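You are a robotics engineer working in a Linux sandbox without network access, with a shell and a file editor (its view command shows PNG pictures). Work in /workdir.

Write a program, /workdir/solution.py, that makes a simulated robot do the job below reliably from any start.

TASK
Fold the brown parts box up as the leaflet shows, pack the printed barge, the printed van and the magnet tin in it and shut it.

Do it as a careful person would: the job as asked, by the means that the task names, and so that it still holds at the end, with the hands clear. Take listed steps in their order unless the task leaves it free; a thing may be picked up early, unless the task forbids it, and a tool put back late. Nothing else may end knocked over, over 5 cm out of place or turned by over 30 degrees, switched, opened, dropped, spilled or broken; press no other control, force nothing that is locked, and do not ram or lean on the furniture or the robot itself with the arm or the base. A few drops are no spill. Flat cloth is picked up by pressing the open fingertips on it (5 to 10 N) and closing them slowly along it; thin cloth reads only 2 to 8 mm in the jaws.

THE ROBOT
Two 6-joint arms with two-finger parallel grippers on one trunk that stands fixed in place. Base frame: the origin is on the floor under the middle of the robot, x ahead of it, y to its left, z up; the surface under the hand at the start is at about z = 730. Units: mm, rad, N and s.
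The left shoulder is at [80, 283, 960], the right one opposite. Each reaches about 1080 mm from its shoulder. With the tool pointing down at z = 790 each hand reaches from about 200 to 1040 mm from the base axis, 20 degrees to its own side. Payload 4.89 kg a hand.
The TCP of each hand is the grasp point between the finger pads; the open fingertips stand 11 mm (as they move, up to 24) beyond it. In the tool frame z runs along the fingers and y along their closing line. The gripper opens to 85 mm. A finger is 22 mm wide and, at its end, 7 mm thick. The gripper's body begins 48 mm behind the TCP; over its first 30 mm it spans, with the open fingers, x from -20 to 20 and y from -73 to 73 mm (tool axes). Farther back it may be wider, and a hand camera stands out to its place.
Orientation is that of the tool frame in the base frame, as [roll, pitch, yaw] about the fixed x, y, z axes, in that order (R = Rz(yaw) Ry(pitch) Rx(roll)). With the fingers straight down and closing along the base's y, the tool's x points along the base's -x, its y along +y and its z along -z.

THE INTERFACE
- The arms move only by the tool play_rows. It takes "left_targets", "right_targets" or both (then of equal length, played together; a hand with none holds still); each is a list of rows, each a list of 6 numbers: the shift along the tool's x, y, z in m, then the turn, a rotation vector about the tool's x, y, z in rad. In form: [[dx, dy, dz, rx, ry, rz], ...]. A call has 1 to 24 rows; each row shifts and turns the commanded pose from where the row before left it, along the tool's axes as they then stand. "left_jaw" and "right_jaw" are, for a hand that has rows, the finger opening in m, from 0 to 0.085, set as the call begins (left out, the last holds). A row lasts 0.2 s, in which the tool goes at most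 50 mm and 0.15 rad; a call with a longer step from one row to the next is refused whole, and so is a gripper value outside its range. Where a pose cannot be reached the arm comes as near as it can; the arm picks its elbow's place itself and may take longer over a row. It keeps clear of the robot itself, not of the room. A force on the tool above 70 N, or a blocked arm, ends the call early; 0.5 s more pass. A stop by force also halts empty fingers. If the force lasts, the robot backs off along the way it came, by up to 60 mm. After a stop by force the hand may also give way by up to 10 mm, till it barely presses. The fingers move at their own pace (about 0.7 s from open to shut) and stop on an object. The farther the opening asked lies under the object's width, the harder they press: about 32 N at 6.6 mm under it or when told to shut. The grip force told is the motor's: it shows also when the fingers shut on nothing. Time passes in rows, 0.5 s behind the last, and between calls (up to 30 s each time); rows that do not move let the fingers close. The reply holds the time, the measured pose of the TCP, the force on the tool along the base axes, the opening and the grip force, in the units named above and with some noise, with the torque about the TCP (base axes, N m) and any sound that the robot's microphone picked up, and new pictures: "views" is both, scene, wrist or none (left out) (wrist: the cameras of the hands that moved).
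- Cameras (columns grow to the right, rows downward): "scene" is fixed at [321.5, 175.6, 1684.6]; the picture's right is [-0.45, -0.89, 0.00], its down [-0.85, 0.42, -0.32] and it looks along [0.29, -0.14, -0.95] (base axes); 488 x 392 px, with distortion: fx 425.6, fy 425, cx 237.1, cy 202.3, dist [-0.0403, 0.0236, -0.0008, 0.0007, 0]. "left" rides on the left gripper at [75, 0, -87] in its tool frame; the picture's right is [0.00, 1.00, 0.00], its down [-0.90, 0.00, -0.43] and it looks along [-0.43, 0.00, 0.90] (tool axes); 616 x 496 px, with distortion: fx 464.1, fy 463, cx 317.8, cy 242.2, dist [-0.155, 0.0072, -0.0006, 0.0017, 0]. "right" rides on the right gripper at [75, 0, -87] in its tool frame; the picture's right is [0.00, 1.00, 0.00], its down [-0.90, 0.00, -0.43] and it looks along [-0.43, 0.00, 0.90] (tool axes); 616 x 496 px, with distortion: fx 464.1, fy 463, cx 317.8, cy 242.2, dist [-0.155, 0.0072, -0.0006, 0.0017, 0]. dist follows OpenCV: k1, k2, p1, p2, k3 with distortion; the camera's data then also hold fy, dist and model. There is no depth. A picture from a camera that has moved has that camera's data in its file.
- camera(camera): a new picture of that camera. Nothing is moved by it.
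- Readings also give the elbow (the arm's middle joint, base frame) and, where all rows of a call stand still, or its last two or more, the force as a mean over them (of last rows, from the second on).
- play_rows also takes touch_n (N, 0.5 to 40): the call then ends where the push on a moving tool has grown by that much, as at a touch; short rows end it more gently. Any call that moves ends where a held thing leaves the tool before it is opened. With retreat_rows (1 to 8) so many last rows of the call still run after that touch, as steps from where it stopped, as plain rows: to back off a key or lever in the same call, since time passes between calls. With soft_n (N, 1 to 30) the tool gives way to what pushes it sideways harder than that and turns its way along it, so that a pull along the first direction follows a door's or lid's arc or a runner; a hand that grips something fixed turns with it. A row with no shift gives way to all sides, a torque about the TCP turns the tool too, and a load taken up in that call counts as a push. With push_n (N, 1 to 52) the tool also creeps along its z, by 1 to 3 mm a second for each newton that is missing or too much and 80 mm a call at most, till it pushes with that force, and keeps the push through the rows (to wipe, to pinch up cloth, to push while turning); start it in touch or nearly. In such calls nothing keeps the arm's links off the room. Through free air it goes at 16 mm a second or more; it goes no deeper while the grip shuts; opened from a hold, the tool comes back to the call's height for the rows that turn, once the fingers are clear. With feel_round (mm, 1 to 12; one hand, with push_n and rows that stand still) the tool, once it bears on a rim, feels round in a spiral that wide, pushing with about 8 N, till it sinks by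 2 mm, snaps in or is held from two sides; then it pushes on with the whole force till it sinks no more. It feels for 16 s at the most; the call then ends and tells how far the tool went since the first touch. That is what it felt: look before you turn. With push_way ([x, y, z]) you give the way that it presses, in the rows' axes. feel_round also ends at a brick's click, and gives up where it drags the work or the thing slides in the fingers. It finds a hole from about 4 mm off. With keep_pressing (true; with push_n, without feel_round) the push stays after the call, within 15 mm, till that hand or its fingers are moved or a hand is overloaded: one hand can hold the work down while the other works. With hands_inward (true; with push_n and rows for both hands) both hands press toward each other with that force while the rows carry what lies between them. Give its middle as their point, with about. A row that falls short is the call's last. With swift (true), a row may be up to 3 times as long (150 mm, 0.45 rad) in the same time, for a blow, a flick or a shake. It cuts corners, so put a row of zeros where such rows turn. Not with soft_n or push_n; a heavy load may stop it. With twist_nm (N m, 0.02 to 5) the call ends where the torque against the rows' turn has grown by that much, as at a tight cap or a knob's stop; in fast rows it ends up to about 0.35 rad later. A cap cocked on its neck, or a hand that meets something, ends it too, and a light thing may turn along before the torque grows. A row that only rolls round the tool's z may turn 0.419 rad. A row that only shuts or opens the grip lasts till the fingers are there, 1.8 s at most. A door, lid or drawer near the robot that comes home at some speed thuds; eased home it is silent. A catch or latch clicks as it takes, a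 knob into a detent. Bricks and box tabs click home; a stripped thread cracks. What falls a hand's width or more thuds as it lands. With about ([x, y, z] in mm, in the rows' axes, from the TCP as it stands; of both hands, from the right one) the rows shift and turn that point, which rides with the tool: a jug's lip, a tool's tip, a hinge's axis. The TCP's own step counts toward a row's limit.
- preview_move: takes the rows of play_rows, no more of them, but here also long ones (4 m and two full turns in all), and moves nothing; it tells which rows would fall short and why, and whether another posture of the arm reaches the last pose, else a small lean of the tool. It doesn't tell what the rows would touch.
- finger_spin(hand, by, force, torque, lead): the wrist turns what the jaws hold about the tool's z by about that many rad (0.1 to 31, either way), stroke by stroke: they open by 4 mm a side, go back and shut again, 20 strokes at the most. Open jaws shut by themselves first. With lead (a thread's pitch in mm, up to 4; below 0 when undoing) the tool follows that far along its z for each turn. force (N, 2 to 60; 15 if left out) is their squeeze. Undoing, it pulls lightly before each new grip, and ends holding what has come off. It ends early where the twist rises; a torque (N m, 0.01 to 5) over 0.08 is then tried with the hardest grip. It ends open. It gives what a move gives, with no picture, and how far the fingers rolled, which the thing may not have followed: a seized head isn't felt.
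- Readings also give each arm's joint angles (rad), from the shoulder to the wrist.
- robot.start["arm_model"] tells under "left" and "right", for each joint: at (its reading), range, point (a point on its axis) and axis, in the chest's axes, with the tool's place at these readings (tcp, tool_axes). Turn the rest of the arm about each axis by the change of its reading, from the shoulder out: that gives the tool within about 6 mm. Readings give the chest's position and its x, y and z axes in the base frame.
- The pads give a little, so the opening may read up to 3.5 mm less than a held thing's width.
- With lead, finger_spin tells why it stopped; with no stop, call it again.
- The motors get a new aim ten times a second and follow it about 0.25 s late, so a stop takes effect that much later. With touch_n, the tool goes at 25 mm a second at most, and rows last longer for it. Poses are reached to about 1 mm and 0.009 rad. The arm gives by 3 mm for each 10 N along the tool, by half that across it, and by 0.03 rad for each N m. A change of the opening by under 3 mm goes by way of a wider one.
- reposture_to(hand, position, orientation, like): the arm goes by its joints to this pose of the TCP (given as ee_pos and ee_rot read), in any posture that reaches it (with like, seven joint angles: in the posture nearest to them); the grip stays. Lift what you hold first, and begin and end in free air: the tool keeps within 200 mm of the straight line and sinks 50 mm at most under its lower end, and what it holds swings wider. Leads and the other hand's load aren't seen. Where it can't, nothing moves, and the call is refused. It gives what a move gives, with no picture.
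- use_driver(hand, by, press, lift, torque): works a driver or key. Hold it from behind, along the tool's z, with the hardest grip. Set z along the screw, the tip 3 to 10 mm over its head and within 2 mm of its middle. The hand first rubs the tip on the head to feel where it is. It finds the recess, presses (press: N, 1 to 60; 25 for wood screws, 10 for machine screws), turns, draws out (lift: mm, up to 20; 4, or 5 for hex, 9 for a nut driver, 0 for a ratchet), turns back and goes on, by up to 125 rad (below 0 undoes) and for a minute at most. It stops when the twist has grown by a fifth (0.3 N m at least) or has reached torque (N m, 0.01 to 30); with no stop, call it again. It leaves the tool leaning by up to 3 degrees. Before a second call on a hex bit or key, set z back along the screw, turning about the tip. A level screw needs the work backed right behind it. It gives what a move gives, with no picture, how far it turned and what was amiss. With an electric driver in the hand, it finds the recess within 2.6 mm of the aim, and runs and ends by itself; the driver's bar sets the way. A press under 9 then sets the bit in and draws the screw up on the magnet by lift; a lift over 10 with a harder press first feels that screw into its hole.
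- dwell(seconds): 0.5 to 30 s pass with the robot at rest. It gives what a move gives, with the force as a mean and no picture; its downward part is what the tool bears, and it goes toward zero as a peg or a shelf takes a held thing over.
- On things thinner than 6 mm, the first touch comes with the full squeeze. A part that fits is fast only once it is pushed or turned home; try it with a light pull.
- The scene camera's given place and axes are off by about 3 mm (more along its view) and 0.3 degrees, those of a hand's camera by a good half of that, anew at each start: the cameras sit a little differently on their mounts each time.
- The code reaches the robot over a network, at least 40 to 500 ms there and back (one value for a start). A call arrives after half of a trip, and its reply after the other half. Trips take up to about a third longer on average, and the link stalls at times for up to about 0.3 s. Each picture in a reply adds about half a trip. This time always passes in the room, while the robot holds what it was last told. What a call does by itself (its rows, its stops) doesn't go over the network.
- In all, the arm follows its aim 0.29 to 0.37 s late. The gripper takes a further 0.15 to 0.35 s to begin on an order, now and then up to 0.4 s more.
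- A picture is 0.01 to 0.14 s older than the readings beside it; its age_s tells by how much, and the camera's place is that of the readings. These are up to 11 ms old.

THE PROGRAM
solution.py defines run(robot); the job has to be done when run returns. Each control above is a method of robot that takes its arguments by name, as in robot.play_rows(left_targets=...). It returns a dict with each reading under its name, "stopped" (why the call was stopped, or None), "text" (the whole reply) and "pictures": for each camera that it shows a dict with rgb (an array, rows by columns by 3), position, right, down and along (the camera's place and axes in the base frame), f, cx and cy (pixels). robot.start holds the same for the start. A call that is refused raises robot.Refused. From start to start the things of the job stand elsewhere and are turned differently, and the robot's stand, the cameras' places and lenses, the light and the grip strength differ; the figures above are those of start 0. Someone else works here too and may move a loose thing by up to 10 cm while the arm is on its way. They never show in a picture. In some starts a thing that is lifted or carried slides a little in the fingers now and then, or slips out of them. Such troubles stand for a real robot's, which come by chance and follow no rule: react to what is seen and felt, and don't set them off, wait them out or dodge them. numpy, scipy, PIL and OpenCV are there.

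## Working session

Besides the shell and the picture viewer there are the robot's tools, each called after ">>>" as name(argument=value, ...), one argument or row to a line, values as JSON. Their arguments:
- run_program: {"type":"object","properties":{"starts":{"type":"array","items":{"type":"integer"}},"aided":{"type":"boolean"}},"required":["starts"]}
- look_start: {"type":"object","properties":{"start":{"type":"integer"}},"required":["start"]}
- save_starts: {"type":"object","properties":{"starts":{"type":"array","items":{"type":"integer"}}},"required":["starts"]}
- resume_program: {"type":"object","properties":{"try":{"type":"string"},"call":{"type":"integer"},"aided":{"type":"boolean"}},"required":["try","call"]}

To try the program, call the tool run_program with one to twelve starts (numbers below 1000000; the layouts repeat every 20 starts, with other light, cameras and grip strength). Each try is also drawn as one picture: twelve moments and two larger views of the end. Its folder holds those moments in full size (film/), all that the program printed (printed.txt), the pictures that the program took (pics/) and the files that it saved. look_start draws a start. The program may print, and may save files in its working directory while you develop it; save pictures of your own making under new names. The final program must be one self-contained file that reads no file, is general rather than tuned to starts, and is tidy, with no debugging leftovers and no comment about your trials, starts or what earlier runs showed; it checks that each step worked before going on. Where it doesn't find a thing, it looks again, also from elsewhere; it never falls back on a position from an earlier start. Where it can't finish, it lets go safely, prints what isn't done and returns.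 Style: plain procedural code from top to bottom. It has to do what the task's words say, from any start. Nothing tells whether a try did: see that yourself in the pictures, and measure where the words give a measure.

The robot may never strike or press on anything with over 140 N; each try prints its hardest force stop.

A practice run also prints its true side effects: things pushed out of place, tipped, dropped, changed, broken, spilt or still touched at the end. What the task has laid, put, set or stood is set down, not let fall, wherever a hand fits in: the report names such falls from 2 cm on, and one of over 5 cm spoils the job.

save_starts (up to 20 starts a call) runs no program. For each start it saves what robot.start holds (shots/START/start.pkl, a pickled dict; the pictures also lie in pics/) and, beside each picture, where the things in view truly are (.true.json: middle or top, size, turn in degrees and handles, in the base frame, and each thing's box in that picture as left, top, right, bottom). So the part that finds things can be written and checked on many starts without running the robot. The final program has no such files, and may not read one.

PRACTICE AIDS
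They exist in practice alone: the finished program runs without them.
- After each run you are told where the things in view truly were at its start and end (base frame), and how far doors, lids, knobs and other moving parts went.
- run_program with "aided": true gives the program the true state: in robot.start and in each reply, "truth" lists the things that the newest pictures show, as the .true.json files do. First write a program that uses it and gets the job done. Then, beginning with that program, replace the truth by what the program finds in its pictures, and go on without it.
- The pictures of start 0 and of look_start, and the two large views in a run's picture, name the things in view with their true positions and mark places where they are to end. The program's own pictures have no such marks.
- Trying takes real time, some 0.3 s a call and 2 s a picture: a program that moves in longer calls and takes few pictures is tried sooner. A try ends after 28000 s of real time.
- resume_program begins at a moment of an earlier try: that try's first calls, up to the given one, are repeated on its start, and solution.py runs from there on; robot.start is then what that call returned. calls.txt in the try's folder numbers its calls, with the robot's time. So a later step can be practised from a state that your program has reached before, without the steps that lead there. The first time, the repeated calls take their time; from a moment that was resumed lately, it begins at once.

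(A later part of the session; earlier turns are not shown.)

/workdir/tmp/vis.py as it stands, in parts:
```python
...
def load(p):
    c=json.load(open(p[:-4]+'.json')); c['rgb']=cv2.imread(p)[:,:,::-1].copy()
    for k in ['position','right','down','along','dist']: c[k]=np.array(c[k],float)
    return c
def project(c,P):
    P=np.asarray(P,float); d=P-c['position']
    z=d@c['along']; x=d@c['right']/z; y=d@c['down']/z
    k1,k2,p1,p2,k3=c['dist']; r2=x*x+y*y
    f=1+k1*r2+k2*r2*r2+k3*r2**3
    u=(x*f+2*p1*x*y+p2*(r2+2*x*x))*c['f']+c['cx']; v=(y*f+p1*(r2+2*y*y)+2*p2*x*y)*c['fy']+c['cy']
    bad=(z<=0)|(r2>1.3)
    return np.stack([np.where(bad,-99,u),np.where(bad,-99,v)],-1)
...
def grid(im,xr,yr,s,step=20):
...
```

View /workdir/tmp/a.png

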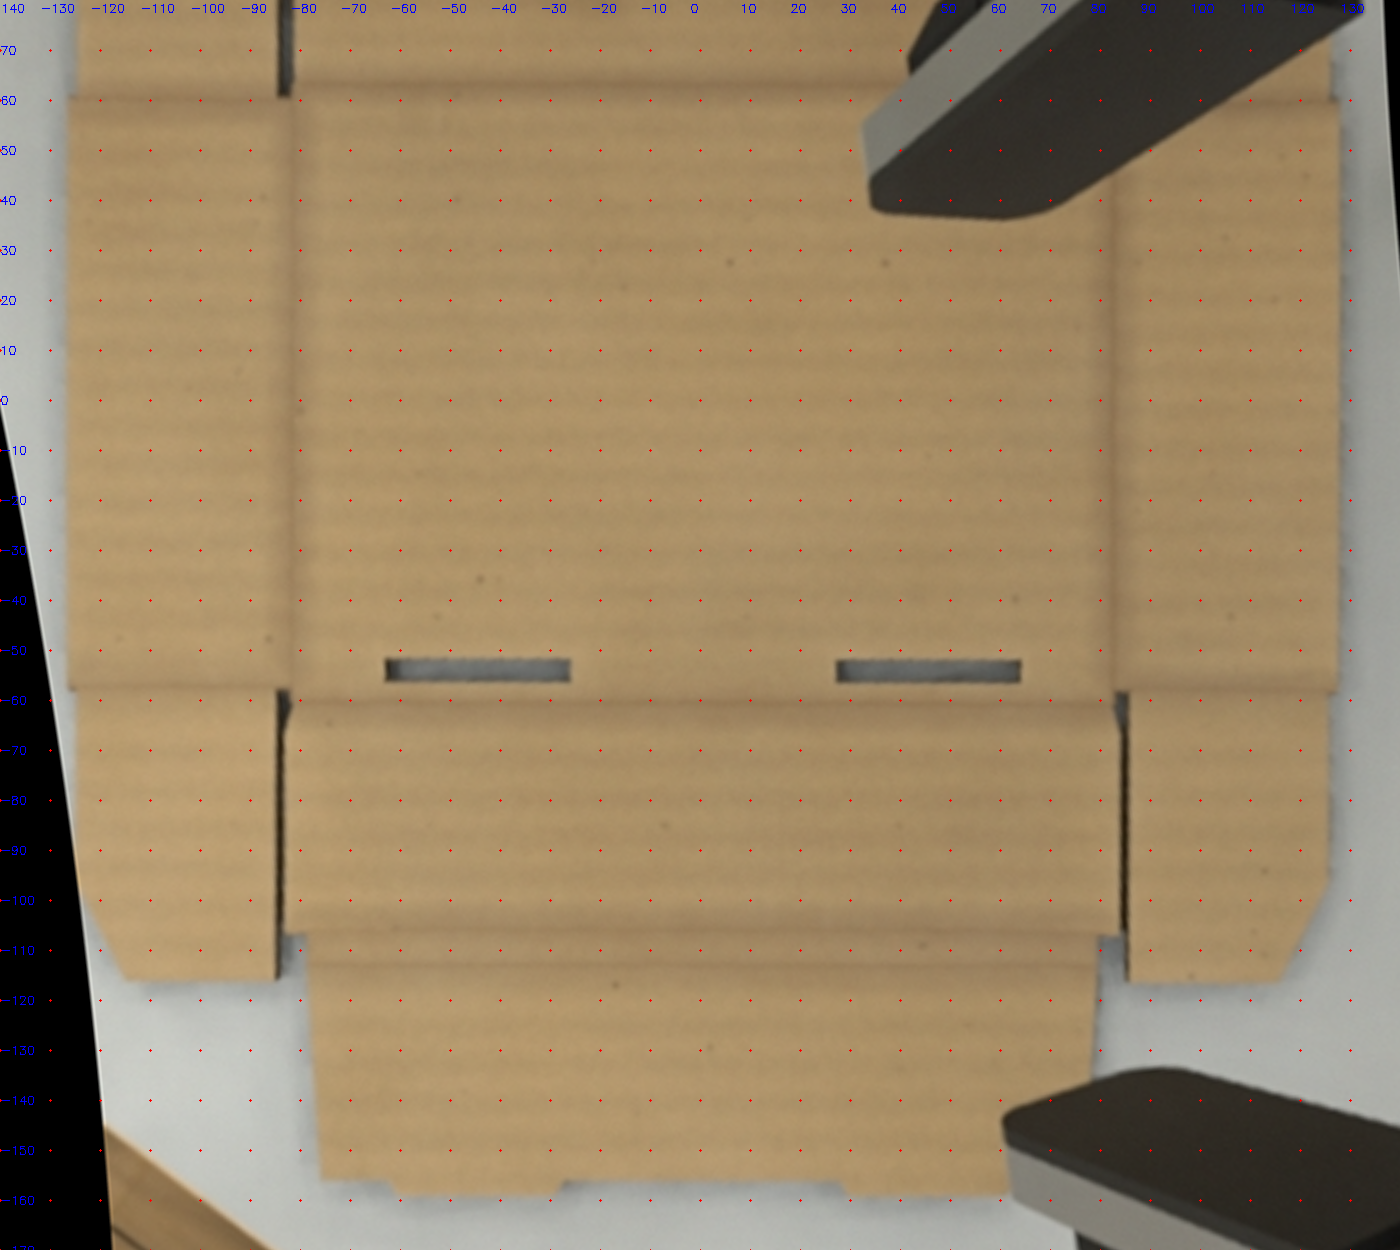

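View /workdir/tmp/b.png

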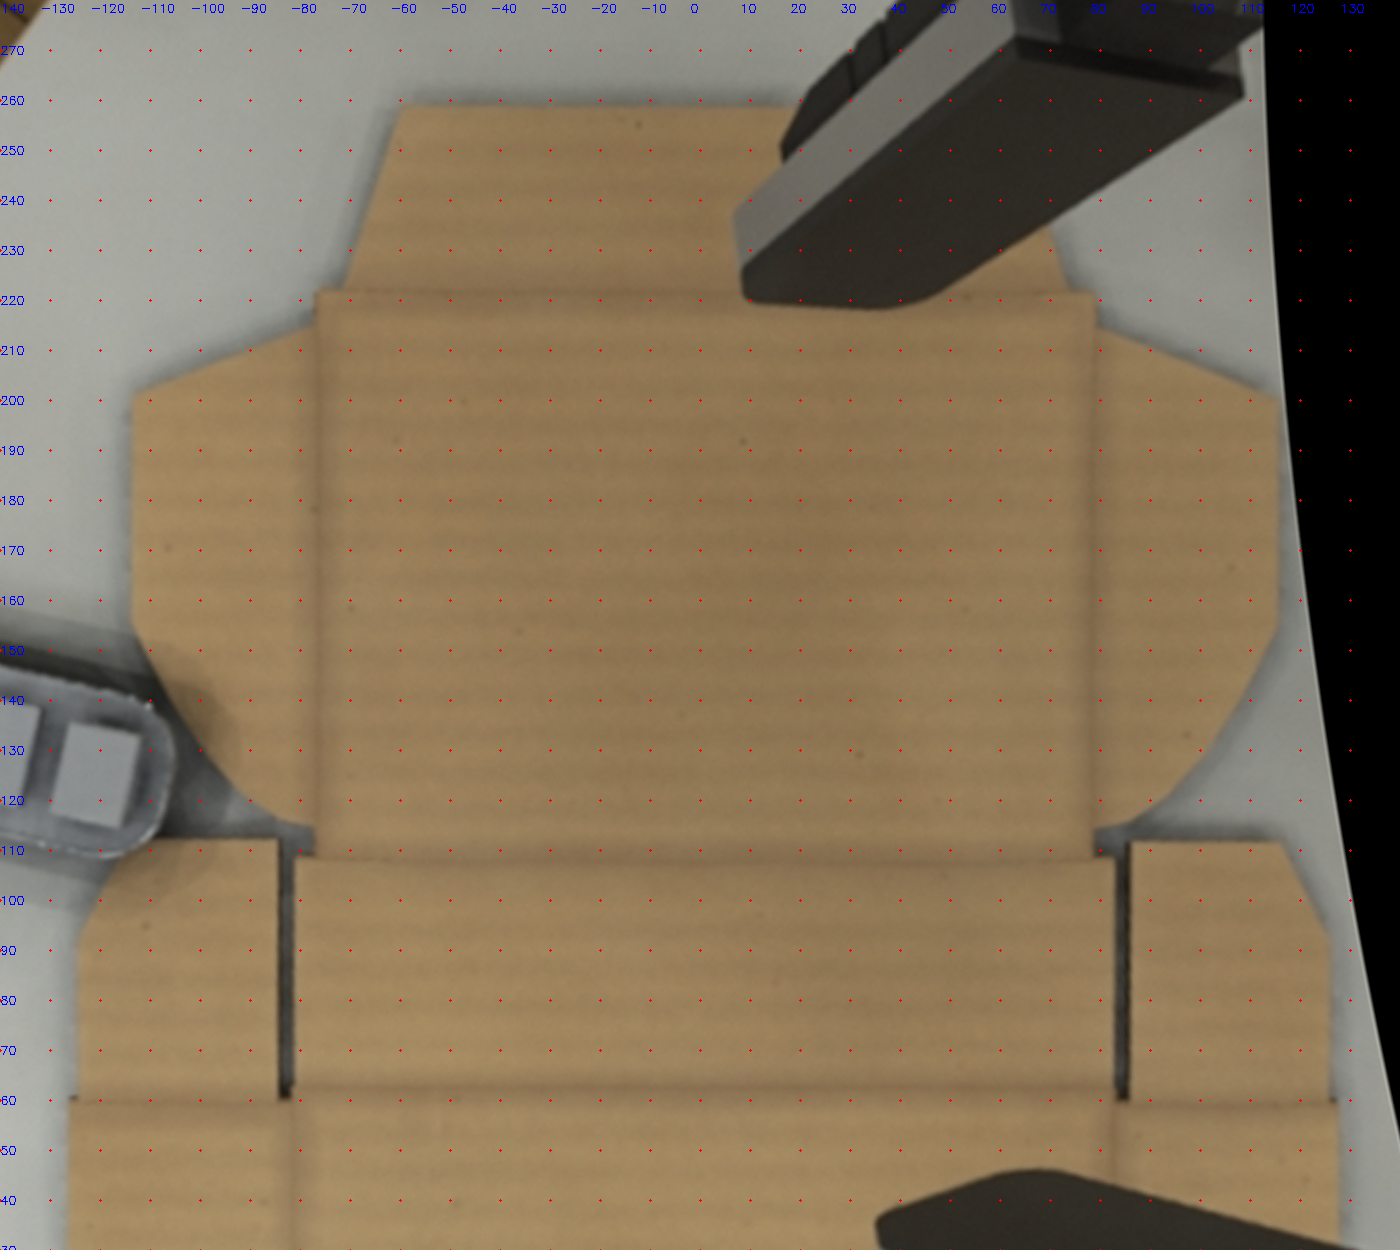

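```bash
cd /workdir; mkdir -p dev
cat > dev/lib0.py <<'EOF'
import numpy as np, cv2
from scipy.spatial.transform import Rotation as Rot
np.set_printoptions(suppress=True,precision=1,linewidth=200)
S={'cmd':{}}
LOG=open('log.txt','w')
def log(*a):
    print(*a,file=LOG); LOG.flush()
def unit(v):
    v=np.array(v,float); return v/np.linalg.norm(v)
def rv(v): return Rot.from_rotvec(v).as_matrix()
def meas(h):
    r=S['r']; return np.array(r[h+'_ee_pos']), Rot.from_euler('xyz',r[h+'_ee_rot']).as_matrix()
def init(robot):
    S['robot']=robot; S['r']=robot.start
    for h in ('left','right'): S['cmd'][h]=meas(h)
    S['truth']={}; upd(robot.start)
def upd(r):
    t=r.get('truth')
    if t:
        if isinstance(t,dict): t=t.get('things',t)
        for th in t: S['truth'][th['name'].replace('brown parts box ','')]=th
        S['seen']=[th['name'].replace('brown parts box ','') for th in t]
def angles():
    return ' '.join(f"{''.join(w[0] for w in n.split())}={S['truth'][n]['now']:.0f}" for n in sorted(S['seen']) if 'now' in S['truth'][n])
def boxpose():
    b=S['truth']['brown parts box']; return b['centre'],b['yaw'],b['tilt']
def setbox():
    b=S['truth']['brown parts box']; a=np.array(S['truth']['brown parts box']['centre'])
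    S['o']=np.array([a[0],a[1],730.]); S['B']=rv([0,0,np.radians(b['yaw'])])
def W(p): return S['o']+S['B']@np.array(p,float)
def D(d): return S['B']@np.array(d,float)
def toB(p): return S['B'].T@(np.array(p)-S['o'])
def tipz(w): return 11+np.sqrt(57.15**2-(w/2-4.9)**2)-43.05
def frame(z,x):
    z=unit(z); x=np.array(x,float); x=unit(x-z*(z@x)); return np.c_[x,np.cross(z,x),z]
def path(h,poses,step=40,rstep=0.13,jaw=None,views='none',tag='',**kw):
    p0,R0=S['cmd'][h]; rows=[]; ends=[]
    for p,R in poses:
        w=Rot.from_matrix(R0.T@R).as_rotvec()
        n=int(max(np.linalg.norm(p-p0)/step,np.linalg.norm(w)/rstep)-1e-6)+1
        n=max(n,1); Rc=R0
        for i in range(n):
            rows.append([float(v) for v in np.r_[Rc.T@(p-p0)/n/1000,w/n]]); Rc=Rc@rv(w/n); ends.append((p0+(p-p0)*(i+1)/n,Rc))
        p0,R0=p,R
    for i in range(0,len(rows),24):
        a={h+'_targets':rows[i:i+24]}
        if jaw is not None: a[h+'_jaw']=jaw/1000
        r=S['r']=S['robot'].play_rows(views=views if i+24>=len(rows) else 'none',**a,**kw); upd(r)
        S['cmd'][h]=ends[min(i+24,len(rows))-1]
        pm,Rm=meas(h)
        extra=[l for l in r['text'].split('\n') if not l.startswith(('left_','right_','clock','chest','left joints','right joints','pictures'))]
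        log(tag,h,'t',r['clock'],'tcpB',toB(pm) if 'o' in S else pm,'err',pm-S['cmd'][h][0],'rerr %.3f'%Rot.from_matrix(Rm.T@S['cmd'][h][1]).magnitude(),'F',S['B'].T@np.array(r[h+'_force']) if 'o' in S else '','op',r[h+'_opening'],'stop',r['stopped'],*extra)
        if r['stopped'] or 'push_n' in kw:
            S['cmd'][h]=pm,(S['cmd'][h][1] if Rot.from_matrix(Rm.T@S['cmd'][h][1]).magnitude()<0.02 else Rm); 
            if r['stopped']: break
    return r
def goto(h,p,R=None,**kw):
    return path(h,[(np.array(p,float),S['cmd'][h][1] if R is None else R)],**kw)
def rel(h,d,**kw):
    return goto(h,S['cmd'][h][0]+np.array(d,float),**kw)
def snap(c='scene',tag=''):
    r=S['robot'].camera(camera=c); upd(r); log('   snap',tag,c,angles(),boxpose()); return r
CT=np.c_[[0,1,0],[-.902,0,-.4316],[-.4316,0,.902]]
def lookpose(cam,target,down):
    a=unit(np.array(target,float)-cam); d=np.array(down,float); d=unit(d-a*(a@d))
    R=Rot.from_matrix(np.c_[np.cross(d,a),d,a]@CT.T).as_matrix()
    return np.array(cam)-R@np.array([75,0,-87]),R
Z=np.array([0,0,1.])
EOF
cat > dev/e1.py <<'EOF'
def run(robot):
    init(robot); setbox()
    log(type(robot.start['truth']))
    Rd=frame(-Z,[-1,0,0])
    # photograph left gripper with the right camera
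    goto('left',[500,150,900],Rd,jaw=85)
    p,R=lookpose([500,-150,960],[500,150,950],[0,0,1])
    goto('right',[500,-300,1000],Rd); 
    p,R=lookpose([500,-170,950],[500,150,950],[1,0,0])
    goto('right',p,R,jaw=85); snap('right')
    goto('left',[500,150,900],frame(-Z,[0,1,0])); snap('right')
    goto('left',[500,150,900],jaw=40); rel('left',[0,0,0]); rel('left',[0,0,0]);snap('right')
    goto('left',[500,150,900],jaw=0); rel('left',[0,0,0]); rel('left',[0,0,0]);snap('right')
    goto('right',[500,-300,1000],Rd,jaw=0)
    # holder
    t=np.radians(20)
    Rh=frame(D([np.sin(t),0,-np.cos(t)]),D([-1,0,0]))
    goto('left',W([-10,0,80])-Rh[:,2]*25,Rh)
    goto('left',W([-10,0,15])-Rh[:,2]*25,Rh)
    rel('left',[0,0,-20],touch_n=3,step=2,tag='touch')
    rel('left',[0,0,0],push_n=15,keep_pressing=True,tag='press')
    Rw=frame(-Z,D([1,0,0]))
    goto('right',W([126.5+11+6,0,120]),Rw)
    goto('right',W([126.5+11+6,0,35]),Rw)
    rel('right',[0,0,-15],touch_n=2,step=1,tag='table')
    rel('right',[0,0,0],tag='still')
    log(S['r']['text'])
    rel('right',[0,0,1.0],tag='up')
    rel('right',D([-10,0,0]),touch_n=4,step=1,tag='edge')
    rel('right',[0,0,0],tag='still'); snap('right')
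    p0=S['cmd']['right'][0]
    for a in (5,10,20,30,45):
        a=np.radians(a)
        goto('right',p0+D([-45*(1-np.cos(a))-0.5,0,45*np.sin(a)]),step=3,tag='arc'); snap('right')
    log(S['r']['text'])
    rel('right',D([30,0,30])); snap('right')
EOF
cat dev/lib0.py dev/e1.py > solution.py
```

```text
(no output)
```

>>> run_program(
  starts=[1],
  aided=true,
)

```text
start 1: the program ran to its end; ended at 59 s after 39 calls; force stops 0; side effects: order box is still touched; picture: runs/004_start1/film.png
truly, at the start (base frame, mm): brown parts box middle [558.0, -9.0, 731.0], turned -46.0 degrees; printed barge middle [360.0, 94.0, 739.0], turned 172.0 degrees; brown parts box inside top [559.0, -7.0, 733.0], turned -46.0 degrees; printed van middle [674.0, -198.0, 739.0], turned -97.0 degrees; magnet tin middle [844.0, -260.0, 738.0], turned -115.0 degrees; parts box leaflet middle [838.0, 245.0, 863.0], turned -44.0 degrees; brown parts box lid flap middle [729.0, 157.0, 731.0], turned to 0.0 degrees (shut 90.0, open 0.0); brown parts box left lid wing middle [613.0, 174.0, 731.0], turned to 0.0 degrees (shut 90.0, open 0.0); brown parts box lid middle [676.0, 105.0, 731.0], turned to -0.0 degrees (shut 90.0, open 0.0); brown parts box left back ear middle [546.0, 124.0, 731.0], turned to 0.0 degrees (shut 90.0, open 0.0); brown parts box right lid wing middle [742.0, 39.0, 731.0], turned to 0.0 degrees (shut 90.0, open 0.0); brown parts box back wall middle [619.0, 50.0, 731.0], turned to -0.0 degrees (shut 90.0, open 0.0); brown parts box right front ear middle [568.0, -144.0, 731.0], turned to -0.0 degrees (shut 90.0, open 0.0); brown parts box right back ear middle [690.0, -25.0, 731.0], turned to 0.0 degrees (shut 90.0, open 0.0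); brown parts box left side middle [486.0, 66.0, 731.0], turned to 0.0 degrees (shut 90.0, open 0.0); brown parts box right side middle [630.0, -83.0, 731.0], turned to 0.0 degrees (shut 90.0, open 0.0)
truly, at the end (base frame, mm): brown parts box middle [559.0, -10.0, 731.0], turned -46.0 degrees; printed barge middle [360.0, 94.0, 739.0], turned 172.0 degrees; brown parts box inside top [560.0, -8.0, 733.0], turned -46.0 degrees; printed van middle [674.0, -198.0, 739.0], turned -97.0 degrees; magnet tin middle [844.0, -260.0, 738.0], turned -115.0 degrees; brown parts box front wall middle [499.0, -68.0, 731.0], turned to 0.0 degrees (shut 90.0, open 0.0); brown parts box left side middle [487.0, 65.0, 731.0], turned to 0.0 degrees (shut 90.0, open 0.0); brown parts box back wall middle [620.0, 49.0, 731.0], turned to 0.0 degrees (shut 90.0, open 0.0); brown parts box right side middle [632.0, -85.0, 732.0], turned to 0.6 degrees (shut 90.0, open 0.0); brown parts box wall top middle [480.0, -86.0, 732.0], turned to -0.0 degrees (shut 90.0, open 0.0); brown parts box left back ear middle [547.0, 123.0, 731.0], turned to 0.0 degrees (shut 90.0, open 0.0); brown parts box left front ear middle [425.0, 5.0, 732.0], turned to -0.0 degrees (shut 90.0, open 0.0); brown parts box right front ear middle [569.0, -145.0, 732.0], turned to 0.0 degrees (shut 90.0, open 0.0); brown parts box right back ear middle [692.0, -26.0, 732.0], turned to 0.1 degrees (shut 90.0, open 0.0); brown parts box inner wall middle [462.0, -104.0, 732.0], turned to -0.0 degrees (shut 90.0, open 0.0); brown parts box lid middle [677.0, 104.0, 732.0], turned to -0.0 degrees (shut 90.0, open 0.0)
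truly, parts that move: brown parts box lid flap turns from 90 (shut) to 0 (open) degrees: 0 at the start, 0 to 0 on the way, 0 at the end; brown parts box left lid wing turns from 90 (shut) to 0 (open) degrees: 0 at the start, 0 to 0 on the way, 0 at the end; brown parts box lid turns from 90 (shut) to 0 (open) degrees: -0 at the start, -0 to -0 on the way, -0 at the end; brown parts box left back ear turns from 90 (shut) to 0 (open) degrees: 0 at the start, 0 to 0 on the way, 0 at the end; brown parts box right lid wing turns from 90 (shut) to 0 (open) degrees: 0 at the start, 0 to 0 on the way, 0 at the end; brown parts box back wall turns from 90 (shut) to 0 (open) degrees: -0 at the start, -0 to -0 on the way, 0 at the end; brown parts box right front ear turns from 90 (shut) to 0 (open) degrees: -0 at the start, -0 to -0 on the way, 0 at the end; brown parts box right back ear turns from 90 (shut) to 0 (open) degrees: 0 at the start, 0 to 0.1 on the way, 0.1 at the end
```

```bash
cd /workdir; ls runs/004_start1 runs/004_start1/pics | grep -v json | tr '\n' ' '; cat runs/004_start1/log.txt | cut -c1-260| grep -v -E '^(left|right|chest)[_ ][a-su-z]'; cat > tmp/mo.py <<'EOF'
import sys,glob,cv2,numpy as np
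# mo.py run cam from to cols scale
run=sorted(glob.glob(f'runs/{sys.argv[1]}*'))[-1]; cam=sys.argv[2]
f=[x for x in sorted(glob.glob(f'{run}/pics/*{cam}.png')) if '/000_' not in x]
a=int(sys.argv[3]); b=int(sys.argv[4]); f=f[a:(b if b else None)]; cols=int(sys.argv[5]); sc=float(sys.argv[6])
ims=[]
for x in f:
    i=cv2.resize(cv2.imread(x),(int(616*sc),int(496*sc)),interpolation=cv2.INTER_AREA); cv2.putText(i,x.split('/')[-1][:-4],(4,16),0,0.5,(0,0,255),1); ims.append(i)
while len(ims)%cols: ims.append(ims[0]*0)
cv2.imwrite('tmp/a.png',np.vstack([np.hstack(ims[i:i+cols]) for i in range(0,len(ims),cols)]))
EOF
python3 tmp/mo.py 004 right 0 0 4 0.7
```

```text
runs/004_start1: calls.txt film film.png log.txt pics printed.txt solution.py  runs/004_start1/pics: 000_left.png 000_right.png 000_scene.png 005_right.png 007_right.png 012_right.png 017_right.png 034_right.png 037_right.png 039_right.png 041_right.png 044_right.png 046_right.png 048_right.png <class 'list'>
 left t 2.2 tcpB [-154.8   69.4  170.1] err [0.4 0.6 0.1] rerr 0.003 F [ 0.4 -1.1 -0.1] op 84.8 stop None
 right t 3.7 tcpB [ 169.3 -244.5  269.1] err [-0.3 -0.6 -0.9] rerr 0.002 F [ 0.5  0.6 -0.5] op 85.3 stop None
 right t 7.3 tcpB [ 17.1 -53.9 218.8] err [ 1.   0.4 -1.2] rerr 0.003 F [ 0.  -0.1 -0.1] op 85.3 stop None
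   snap  right bw=-0 fw=-0 iw=0 lbe=0 lfe=-0 llw=0 ls=0 l=-0 rfe=-0 rs=0 wt=-0 ([558.0, -9.0, 731.0], -46.0, 0)
 left t 11.3 tcpB [-155.1   68.7  170.2] err [-0.3  0.3  0.2] rerr 0.003 F [-0.6  0.1 -0.3] op 84.8 stop None
   snap  right bw=-0 fw=-0 iw=0 lbe=0 lfe=-0 llw=0 ls=0 l=-0 rfe=-0 rs=0 wt=-0 ([558.0, -9.0, 731.0], -46.0, 0)
 left t 15.1 tcpB [-155.1   68.7  170.2] err [-0.3  0.3  0.2] rerr 0.004 F [-0.2  0.3  0.3] op 40.5 stop None
 left t 16.2 tcpB [-155.1   68.7  170.2] err [-0.3  0.3  0.2] rerr 0.004 F [ 0.1  0.1 -0.2] op 40.5 stop None
 left t 17.3 tcpB [-155.1   68.7  170.2] err [-0.3  0.3  0.2] rerr 0.004 F [ 0.8 -0.3  0.3] op 40.5 stop None
   snap  right bw=-0 fw=-0 iw=0 lbe=0 lfe=-0 llw=0 ls=0 l=-0 rfe=-0 rs=0 wt=-0 ([558.0, -9.0, 731.0], -46.0, 0)
 left t 19.4 tcpB [-155.1   68.7  170.2] err [-0.3  0.3  0.2] rerr 0.004 F [ 0.1 -0.1  0.7] op 0.1 stop None
 left t 20.5 tcpB [-155.1   68.7  170.2] err [-0.3  0.3  0.2] rerr 0.004 F [ 0.8 -0.6  1.1] op 0.1 stop None
 left t 21.7 tcpB [-155.1   68.7  170.2] err [-0.3  0.3  0.2] rerr 0.004 F [-0.2  0.2  0.8] op 0.1 stop None
   snap  right bw=-0 fw=-0 iw=0 lbe=0 lfe=-0 llw=0 ls=0 l=-0 rfe=-0 rs=0 wt=-0 ([558.0, -9.0, 731.0], -46.0, 0)
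 right t 25.6 tcpB [ 168.9 -244.   269.8] err [-0.2  0.  -0.2] rerr 0.003 F [-0.1  0.2  0.4] op 0.0 stop None
 left t 27.9 tcpB [-18.1   0.7 104.3] err [0.8 0.2 0.8] rerr 0.004 F [ 0.7  0.2 -1.2] op 0.1 stop None
 left t 29.2 tcpB [-19.    0.9  38.4] err [ 0.3  1.  -0.1] rerr 0.004 F [-0.1  0.3 -0.3] op 0.1 stop None
touch left t 31.4 tcpB [-18.9   0.2  29.2] err [-0.1  0.4 10.7] rerr 0.004 F [ 0.5 -0.2  0.2] op 0.1 stop stopped in row 7 (left hand): the force on the tool changed by as much as was asked; the commanded pose now lies on the row's line, as far along as the to
press left t 32.5 tcpB [-17.3   0.2  28.7] err [ 1.1 -1.1 -0.5] rerr 0.002 F [-4.8  0.6 10.5] op 0.1 stop None
 right t 37.0 tcpB [142.3  -1.1 119.6] err [-1.6  0.1 -0.4] rerr 0.002 F [ 0.1  0.1 -0.3] op 0.0 stop None
 right t 38.5 tcpB [142.8  -1.5  35. ] err [-1.6 -0.6  0. ] rerr 0.003 F [-0.   0.6 -0.3] op 0.0 stop None
table right t 42.0 tcpB [142.2  -1.5  24. ] err [-2.  -0.2  4. ] rerr 0.003 F [ 0.4 -0.8 -0.3] op 0.0 stop stopped in row 13 (right hand): the force on the tool changed by as much as was asked; the commanded pose now lies on the row's line, as far along as the
still right t 43.1 tcpB [142.3  -1.5  24.1] err [0.1 0.  0.1] rerr 0.003 F [-0.3 -0.4  0.7] op 0.0 stop None
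clock: 43.1
up right t 44.2 tcpB [142.   -1.7  25.2] err [-0.3  0.1  0.2] rerr 0.003 F [-0.1 -0.3  0.7] op 0.0 stop None
edge right t 46.4 tcpB [138.7  -1.3  25. ] err [ 4.6 -4.5  0. ] rerr 0.003 F [ 0.6  0.4 -0.4] op 0.0 stop stopped in row 7 (right hand): the force on the tool changed by as much as was asked; the commanded pose now lies on the row's line, as far along as the t
still right t 47.5 tcpB [138.7  -1.3  25. ] err [0. 0. 0.] rerr 0.003 F [ 1.9  0.1 -0.9] op 0.0 stop None
   snap  right bw=0 fw=0 iw=-0 lbe=0 lfe=-0 ls=0 l=-0 rbe=0 rfe=0 rs=0 wt=-0 ([559.0, -10.0, 731.0], -46.0, 0)
arc right t 49.2 tcpB [138.6  -1.5  27.6] err [ 0.3 -0.5 -1.3] rerr 0.003 F [ 3.  -0.8 -1.1] op 0.0 stop None
   snap  right bw=0 fw=0 iw=-0 lbe=0 lfe=-0 ls=0 l=-0 rbe=0 rfe=0 rs=4 wt=-0 ([559.0, -10.0, 731.0], -46.0, 0)
arc right t 51.0 tcpB [138.3  -1.8  32.5] err [ 0.2 -0.9 -0.3] rerr 0.003 F [ 0.  -1.   0.3] op 0.0 stop None
   snap  right bw=0 fw=0 iw=-0 lbe=0 lfe=-0 ls=0 l=-0 rbe=0 rfe=0 rs=1 wt=-0 ([559.0, -10.0, 731.0], -46.0, 0)
arc right t 52.9 tcpB [135.3  -1.4  40. ] err [-0.2  0.1 -0.4] rerr 0.003 F [ 0.1  0.1 -0.5] op 0.0 stop None
   snap  right bw=0 fw=0 iw=-0 lbe=0 lfe=-0 ls=0 l=-0 rbe=0 rfe=0 rs=1 wt=-0 ([559.0, -10.0, 731.0], -46.0, 0)
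arc right t 54.9 tcpB [132.   -1.8  47.1] err [-0.5 -0.2 -0.4] rerr 0.003 F [ 0.  -0.7  0.1] op 0.0 stop None
   snap  right bw=0 fw=0 iw=-0 lbe=0 lfe=-0 ls=0 l=-0 rbe=0 rfe=0 rs=1 wt=-0 ([559.0, -10.0, 731.0], -46.0, 0)
arc right t 57.0 tcpB [124.6  -1.8  56.6] err [-0.6 -0.  -0.2] rerr 0.003 F [-0.6 -0.   0.4] op 0.0 stop None
   snap  right bw=0 fw=0 iw=-0 lbe=0 lfe=-0 ls=0 l=-0 rbe=0 rfe=0 rs=1 wt=-0 ([559.0, -10.0, 731.0], -46.0, 0)
clock: 57.0
 right t 58.8 tcpB [154.8  -1.7  87. ] err [-0.4 -0.1  0.2] rerr 0.003 F [ 0.3 -0.3 -0.2] op 0.0 stop None
   snap  right bw=0 fw=0 iw=-0 lbe=0 lfe=-0 ls=0 l=-0 rbe=0 rfe=0 rs=1 wt=-0 ([559.0, -10.0, 731.0], -46.0, 0)
```

View /workdir/tmp/a.png

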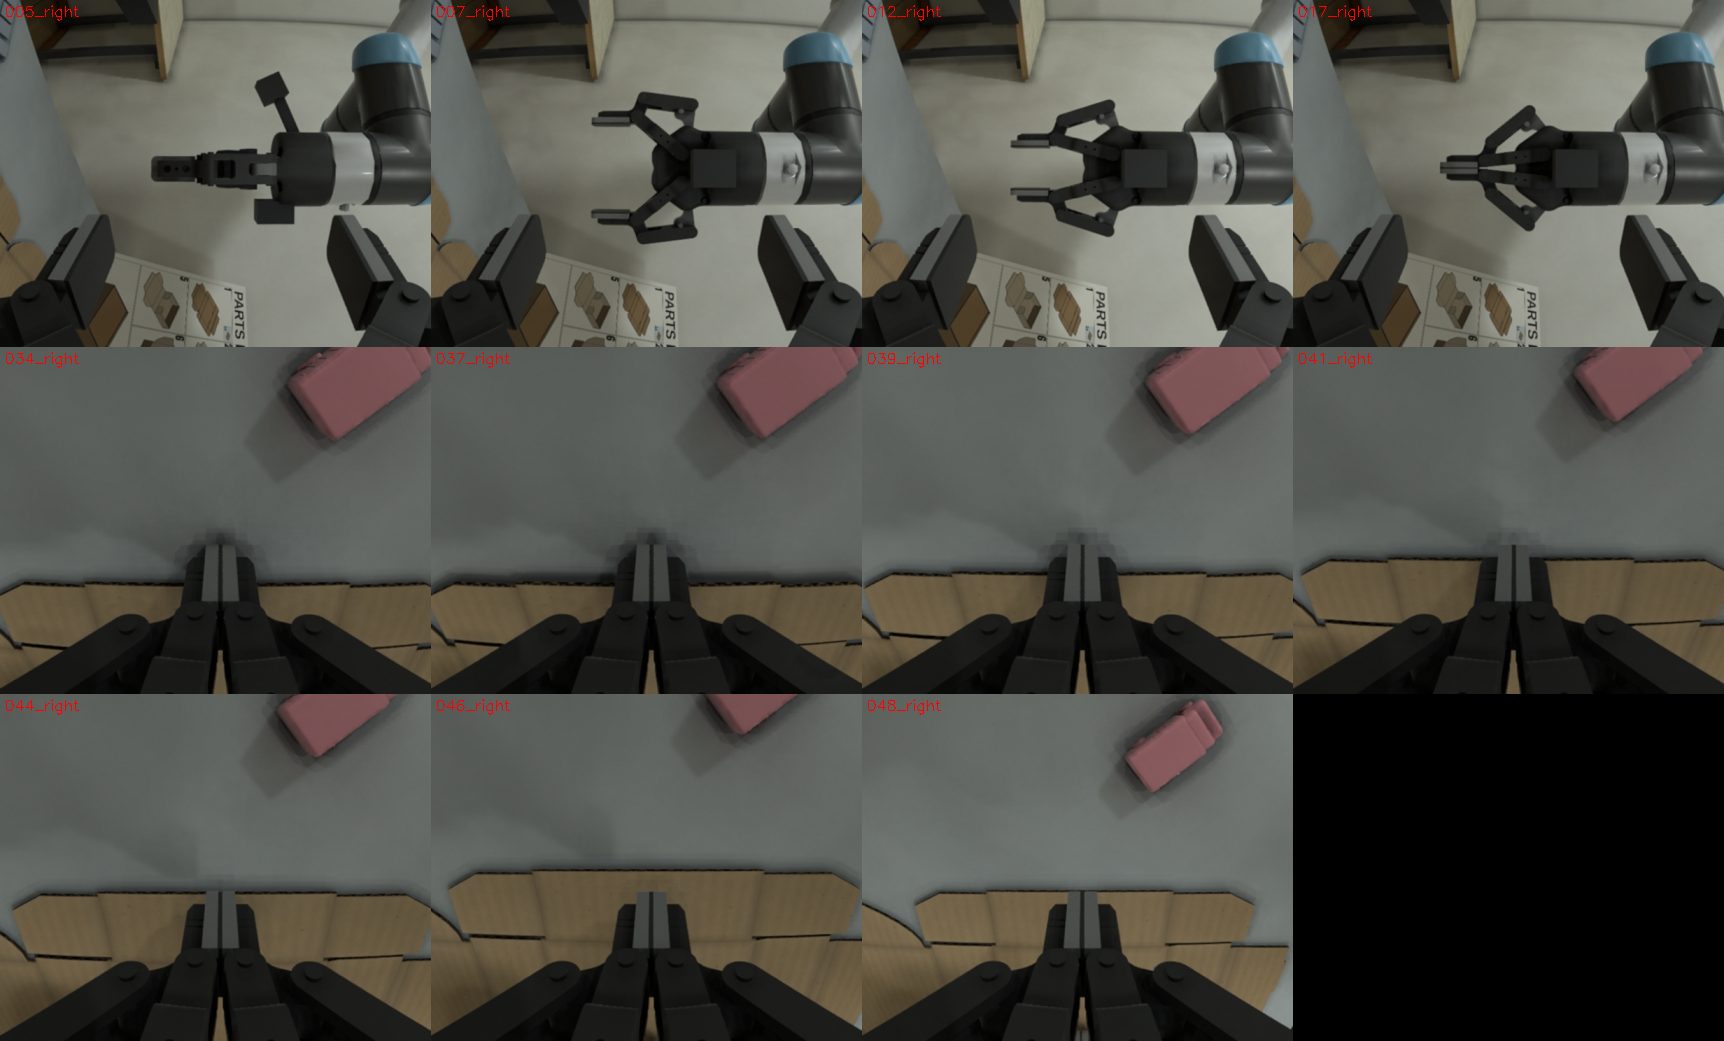

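```bash
cd /workdir; python3 -c "
import sys; sys.path.insert(0,'tmp')
from vis import *
out=[]
for f in ['005','007','017']:
    c=load('runs/004_start1/pics/%s_right.png'%f)
    s=3; xs=np.arange(-110,110,1/s); zs=np.arange(180,-40,-1/s); X,Zz=np.meshgrid(xs,zs)
    P=np.stack([500+X,150+0*X-(11 if f!='005' else 49),900+Zz],-1); uv=project(c,P).astype(np.float32)
    im=cv2.remap(c['rgb'],uv[...,0],uv[...,1],cv2.INTER_CUBIC); im=(255*(im/255.)**0.55).astype(np.uint8)
    out.append(grid(im,(-110,110),(-40,180),s,20))
cv2.imwrite('tmp/a.png',np.hstack(out)[:,:,::-1])
"; grep -h -o 'stopped in row.*' runs/004_start1/log.txt | head -2
cat > dev/e2.py <<'EOF'
def still(h,tag='still',**kw):
    return path(h,[S['cmd'][h]]*3,tag=tag,**kw)
def run(robot):
    init(robot); setbox()
    t=np.radians(20)
    Rh=frame(D([np.sin(t),0,-np.cos(t)]),D([-1,0,0]))
    goto('left',W([-10,0,80])-Rh[:,2]*25,Rh,jaw=0)
    goto('left',W([-10,0,15])-Rh[:,2]*25,Rh)
    rel('left',[0,0,-20],touch_n=3,step=2,tag='touch')
    rel('left',[0,0,-7],tag='press'); still('left')
    Rw=frame(-Z,D([1,0,0]))
    goto('right',W([126.5+11+6,0,120]),Rw,jaw=0)
    goto('right',W([126.5+11+6,0,25]),Rw)
    rel('right',D([-10,0,0]),touch_n=4,step=1,tag='edge')
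    rel('right',D([-1.5,0,0]),tag='edge'); still('right')
    p0=S['cmd']['right'][0]
    for a in (5,10,20,30,45):
        a=np.radians(a)
        path('right',[(p0+D([-45*(1-np.cos(a)),0,45*np.sin(a)]),Rw)]*3,step=3,tag='arc'); snap('right')
    rel('right',D([30,0,30])); snap('right')
EOF
cat dev/lib0.py dev/e2.py > solution.py
```

```text
stopped in row 7 (left hand): the force on the tool changed by as much as was asked; the commanded pose now lies on the row's line, as far along as the tool got stopped in row 7 (left hand): the force on the tool changed by as much as was asked; the commanded pose now lies on the row's line, as far along as the tool got
stopped in row 13 (right hand): the force on the tool changed by as much as was asked; the commanded pose now lies on the row's line, as far along as the tool got stopped in row 13 (right hand): the force on the tool changed by as much as was asked; the commanded pose now lies on the row's line, as far along as the tool got
```

View /workdir/tmp/a.png

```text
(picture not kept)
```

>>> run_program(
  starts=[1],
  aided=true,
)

```text
start 1: the program ran to its end; ended at 33 s after 22 calls; force stops 0; side effects: order box is still touched; picture: runs/005_start1/film.png
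truly, at the start (base frame, mm): brown parts box middle [558.0, -9.0, 731.0], turned -46.0 degrees; printed barge middle [360.0, 94.0, 739.0], turned 172.0 degrees; brown parts box inside top [559.0, -7.0, 733.0], turned -46.0 degrees; printed van middle [674.0, -198.0, 739.0], turned -97.0 degrees; magnet tin middle [844.0, -260.0, 738.0], turned -115.0 degrees; parts box leaflet middle [838.0, 245.0, 863.0], turned -44.0 degrees; brown parts box lid flap middle [729.0, 157.0, 731.0], turned to 0.0 degrees (shut 90.0, open 0.0); brown parts box left lid wing middle [613.0, 174.0, 731.0], turned to 0.0 degrees (shut 90.0, open 0.0); brown parts box lid middle [676.0, 105.0, 731.0], turned to -0.0 degrees (shut 90.0, open 0.0); brown parts box left back ear middle [546.0, 124.0, 731.0], turned to 0.0 degrees (shut 90.0, open 0.0); brown parts box right lid wing middle [742.0, 39.0, 731.0], turned to 0.0 degrees (shut 90.0, open 0.0); brown parts box back wall middle [619.0, 50.0, 731.0], turned to -0.0 degrees (shut 90.0, open 0.0); brown parts box right front ear middle [568.0, -144.0, 731.0], turned to -0.0 degrees (shut 90.0, open 0.0); brown parts box right back ear middle [690.0, -25.0, 731.0], turned to 0.0 degrees (shut 90.0, open 0.0); brown parts box left side middle [486.0, 66.0, 731.0], turned to 0.0 degrees (shut 90.0, open 0.0); brown parts box right side middle [630.0, -83.0, 731.0], turned to 0.0 degrees (shut 90.0, open 0.0)
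truly, at the end (base frame, mm): brown parts box middle [557.0, -7.0, 731.0], turned -46.0 degrees; printed barge middle [360.0, 94.0, 739.0], turned 172.0 degrees; brown parts box inside top [558.0, -6.0, 733.0], turned -46.0 degrees; printed van middle [674.0, -198.0, 739.0], turned -97.0 degrees; magnet tin middle [844.0, -260.0, 738.0], turned -115.0 degrees; brown parts box front wall middle [496.0, -65.0, 731.0], turned to 0.0 degrees (shut 90.0, open 0.0); brown parts box back wall middle [617.0, 51.0, 731.0], turned to 0.0 degrees (shut 90.0, open 0.0); brown parts box left side middle [485.0, 68.0, 732.0], turned to 0.0 degrees (shut 90.0, open 0.0); brown parts box right side middle [629.0, -82.0, 732.0], turned to 1.0 degrees (shut 90.0, open 0.0); brown parts box wall top middle [477.0, -83.0, 732.0], turned to -0.0 degrees (shut 90.0, open 0.0); brown parts box left back ear middle [545.0, 126.0, 732.0], turned to 0.0 degrees (shut 90.0, open 0.0); brown parts box left front ear middle [422.0, 8.0, 732.0], turned to -0.0 degrees (shut 90.0, open 0.0); brown parts box right back ear middle [689.0, -24.0, 732.0], turned to 0.0 degrees (shut 90.0, open 0.0); brown parts box right front ear middle [566.0, -142.0, 732.0], turned to 0.0 degrees (shut 90.0, open 0.0); brown parts box inner wall middle [459.0, -101.0, 732.0], turned to -0.0 degrees (shut 90.0, open 0.0); brown parts box lid middle [674.0, 106.0, 731.0], turned to -0.0 degrees (shut 90.0, open 0.0)
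truly, parts that move: brown parts box lid flap turns from 90 (shut) to 0 (open) degrees: 0 at the start, 0 to 0 on the way, 0 at the end; brown parts box left lid wing turns from 90 (shut) to 0 (open) degrees: 0 at the start, 0 to 0 on the way, 0 at the end; brown parts box lid turns from 90 (shut) to 0 (open) degrees: -0 at the start, -0 to -0 on the way, -0 at the end; brown parts box left back ear turns from 90 (shut) to 0 (open) degrees: 0 at the start, 0 to 0 on the way, 0 at the end; brown parts box right lid wing turns from 90 (shut) to 0 (open) degrees: 0 at the start, 0 to 0 on the way, 0 at the end; brown parts box back wall turns from 90 (shut) to 0 (open) degrees: -0 at the start, -0 to -0 on the way, 0 at the end; brown parts box right front ear turns from 90 (shut) to 0 (open) degrees: -0 at the start, -0 to -0 on the way, 0 at the end; brown parts box right back ear turns from 90 (shut) to 0 (open) degrees: 0 at the start, 0 to 0 on the way, 0 at the end
```

```bash
cd /workdir; cat > tmp/L.sh <<'EOF'
d=$(ls -d runs/* | tail -1); echo $d; sed -e 's/stopped in row \([0-9]*\) ([a-z]* hand): the force on the tool changed.*/TOUCH \1/' -e 's/stop None//' $d/log.txt | cut -c1-${1:-220}
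EOF
bash tmp/L.sh
```

```text
runs/005_start1
 left t 2.6 tcpB [-19.9   0.  103.3] err [-0.9  1.  -0.2] rerr 0.006 F [ 0.4 -0.9 -0.2] op 0.0 
 left t 3.9 tcpB [-19.3  -1.1  37.5] err [-1.3 -0.2 -1. ] rerr 0.002 F [0.2 0.5 0.1] op 0.0 
touch left t 6.2 tcpB [-19.4   0.5  29.1] err [-0.2  1.  10.6] rerr 0.002 F [-0.   0.3  0.4] op 0.0 stop TOUCH 8
press left t 7.3 tcpB [-19.4   0.5  28.7] err [0.  0.  6.6] rerr 0.004 F [-2.2 -1.  13.3] op 0.0 
still left t 8.8 tcpB [-19.4   0.5  28.7] err [0.  0.  6.6] rerr 0.004 F [-2.2 -1.7 13.8] op 0.0 
 right t 13.3 tcpB [142.2  -0.8 121.3] err [-1.5  0.3  1.3] rerr 0.004 F [ 0.6 -0.3  0.1] op 0.1 
 right t 14.8 tcpB [141.3  -2.1  26.4] err [-3.   0.1  1.4] rerr 0.005 F [ 0.1  0.6 -0.7] op 0.1 
edge right t 17.4 tcpB [137.   -0.4  26.1] err [ 2.2 -2.8  1.1] rerr 0.005 F [0.4 0.6 0.4] op 0.1 stop TOUCH 9
edge right t 18.4 tcpB [136.3   0.1  25.5] err [ 0.9 -0.3 -0.6] rerr 0.003 F [ 1.8 -0.3  0.4] op 0.1 
still right t 19.9 tcpB [136.2   0.1  25.5] err [ 0.8 -0.2 -0.6] rerr 0.003 F [ 2.1 -0.2  1.2] op 0.1 
arc right t 21.6 tcpB [135.6   0.4  29.2] err [ 0.8  0.3 -0.8] rerr 0.005 F [ 1.1 -0.4 -0.1] op 0.1 
   snap  right bw=0 fw=0 iw=-0 lbe=0 lfe=0 ls=0 l=0 rbe=0 rfe=0 rs=1 wt=-0 ([557.0, -7.0, 731.0], -46.0, 0)
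arc right t 23.8 tcpB [135.7   0.6  33.4] err [ 1.3  0.  -0.5] rerr 0.005 F [ 0.1  0.9 -1.2] op 0.1 
   snap  right bw=0 fw=0 iw=-0 lbe=0 lfe=0 ls=0 l=-0 rbe=0 rfe=0 rs=1 wt=-0 ([557.0, -7.0, 731.0], -46.0, 0)
arc right t 26.1 tcpB [133.   -0.1  41. ] err [ 0.3  0.1 -0.5] rerr 0.005 F [-0.4  0.6  0.1] op 0.1 
   snap  right bw=0 fw=0 iw=-0 lbe=0 lfe=0 ls=0 l=-0 rbe=0 rfe=0 rs=1 wt=-0 ([557.0, -7.0, 731.0], -46.0, 0)
arc right t 28.5 tcpB [130.6  -0.1  48.3] err [ 0.9 -0.6 -0.3] rerr 0.005 F [ 1.1 -0.1  0.1] op 0.1 
   snap  right bw=0 fw=0 iw=-0 lbe=0 lfe=0 ls=0 l=-0 rbe=0 rfe=0 rs=1 wt=-0 ([557.0, -7.0, 731.0], -46.0, 0)
arc right t 31.1 tcpB [122.4  -0.1  57.1] err [ 0.3  0.1 -0.8] rerr 0.005 F [ 0.1  0.1 -0.4] op 0.1 
   snap  right bw=0 fw=0 iw=-0 lbe=0 lfe=-0 ls=0 l=-0 rbe=0 rfe=0 rs=1 wt=-0 ([557.0, -7.0, 731.0], -46.0, 0)
 right t 32.9 tcpB [153.2  -0.9  86.6] err [ 0.3 -1.  -1.3] rerr 0.006 F [ 0.4 -0.1  0.3] op 0.1 
   snap  right bw=0 fw=0 iw=-0 lbe=0 lfe=-0 ls=0 l=-0 rbe=0 rfe=0 rs=1 wt=-0 ([557.0, -7.0, 731.0], -46.0, 0)
```

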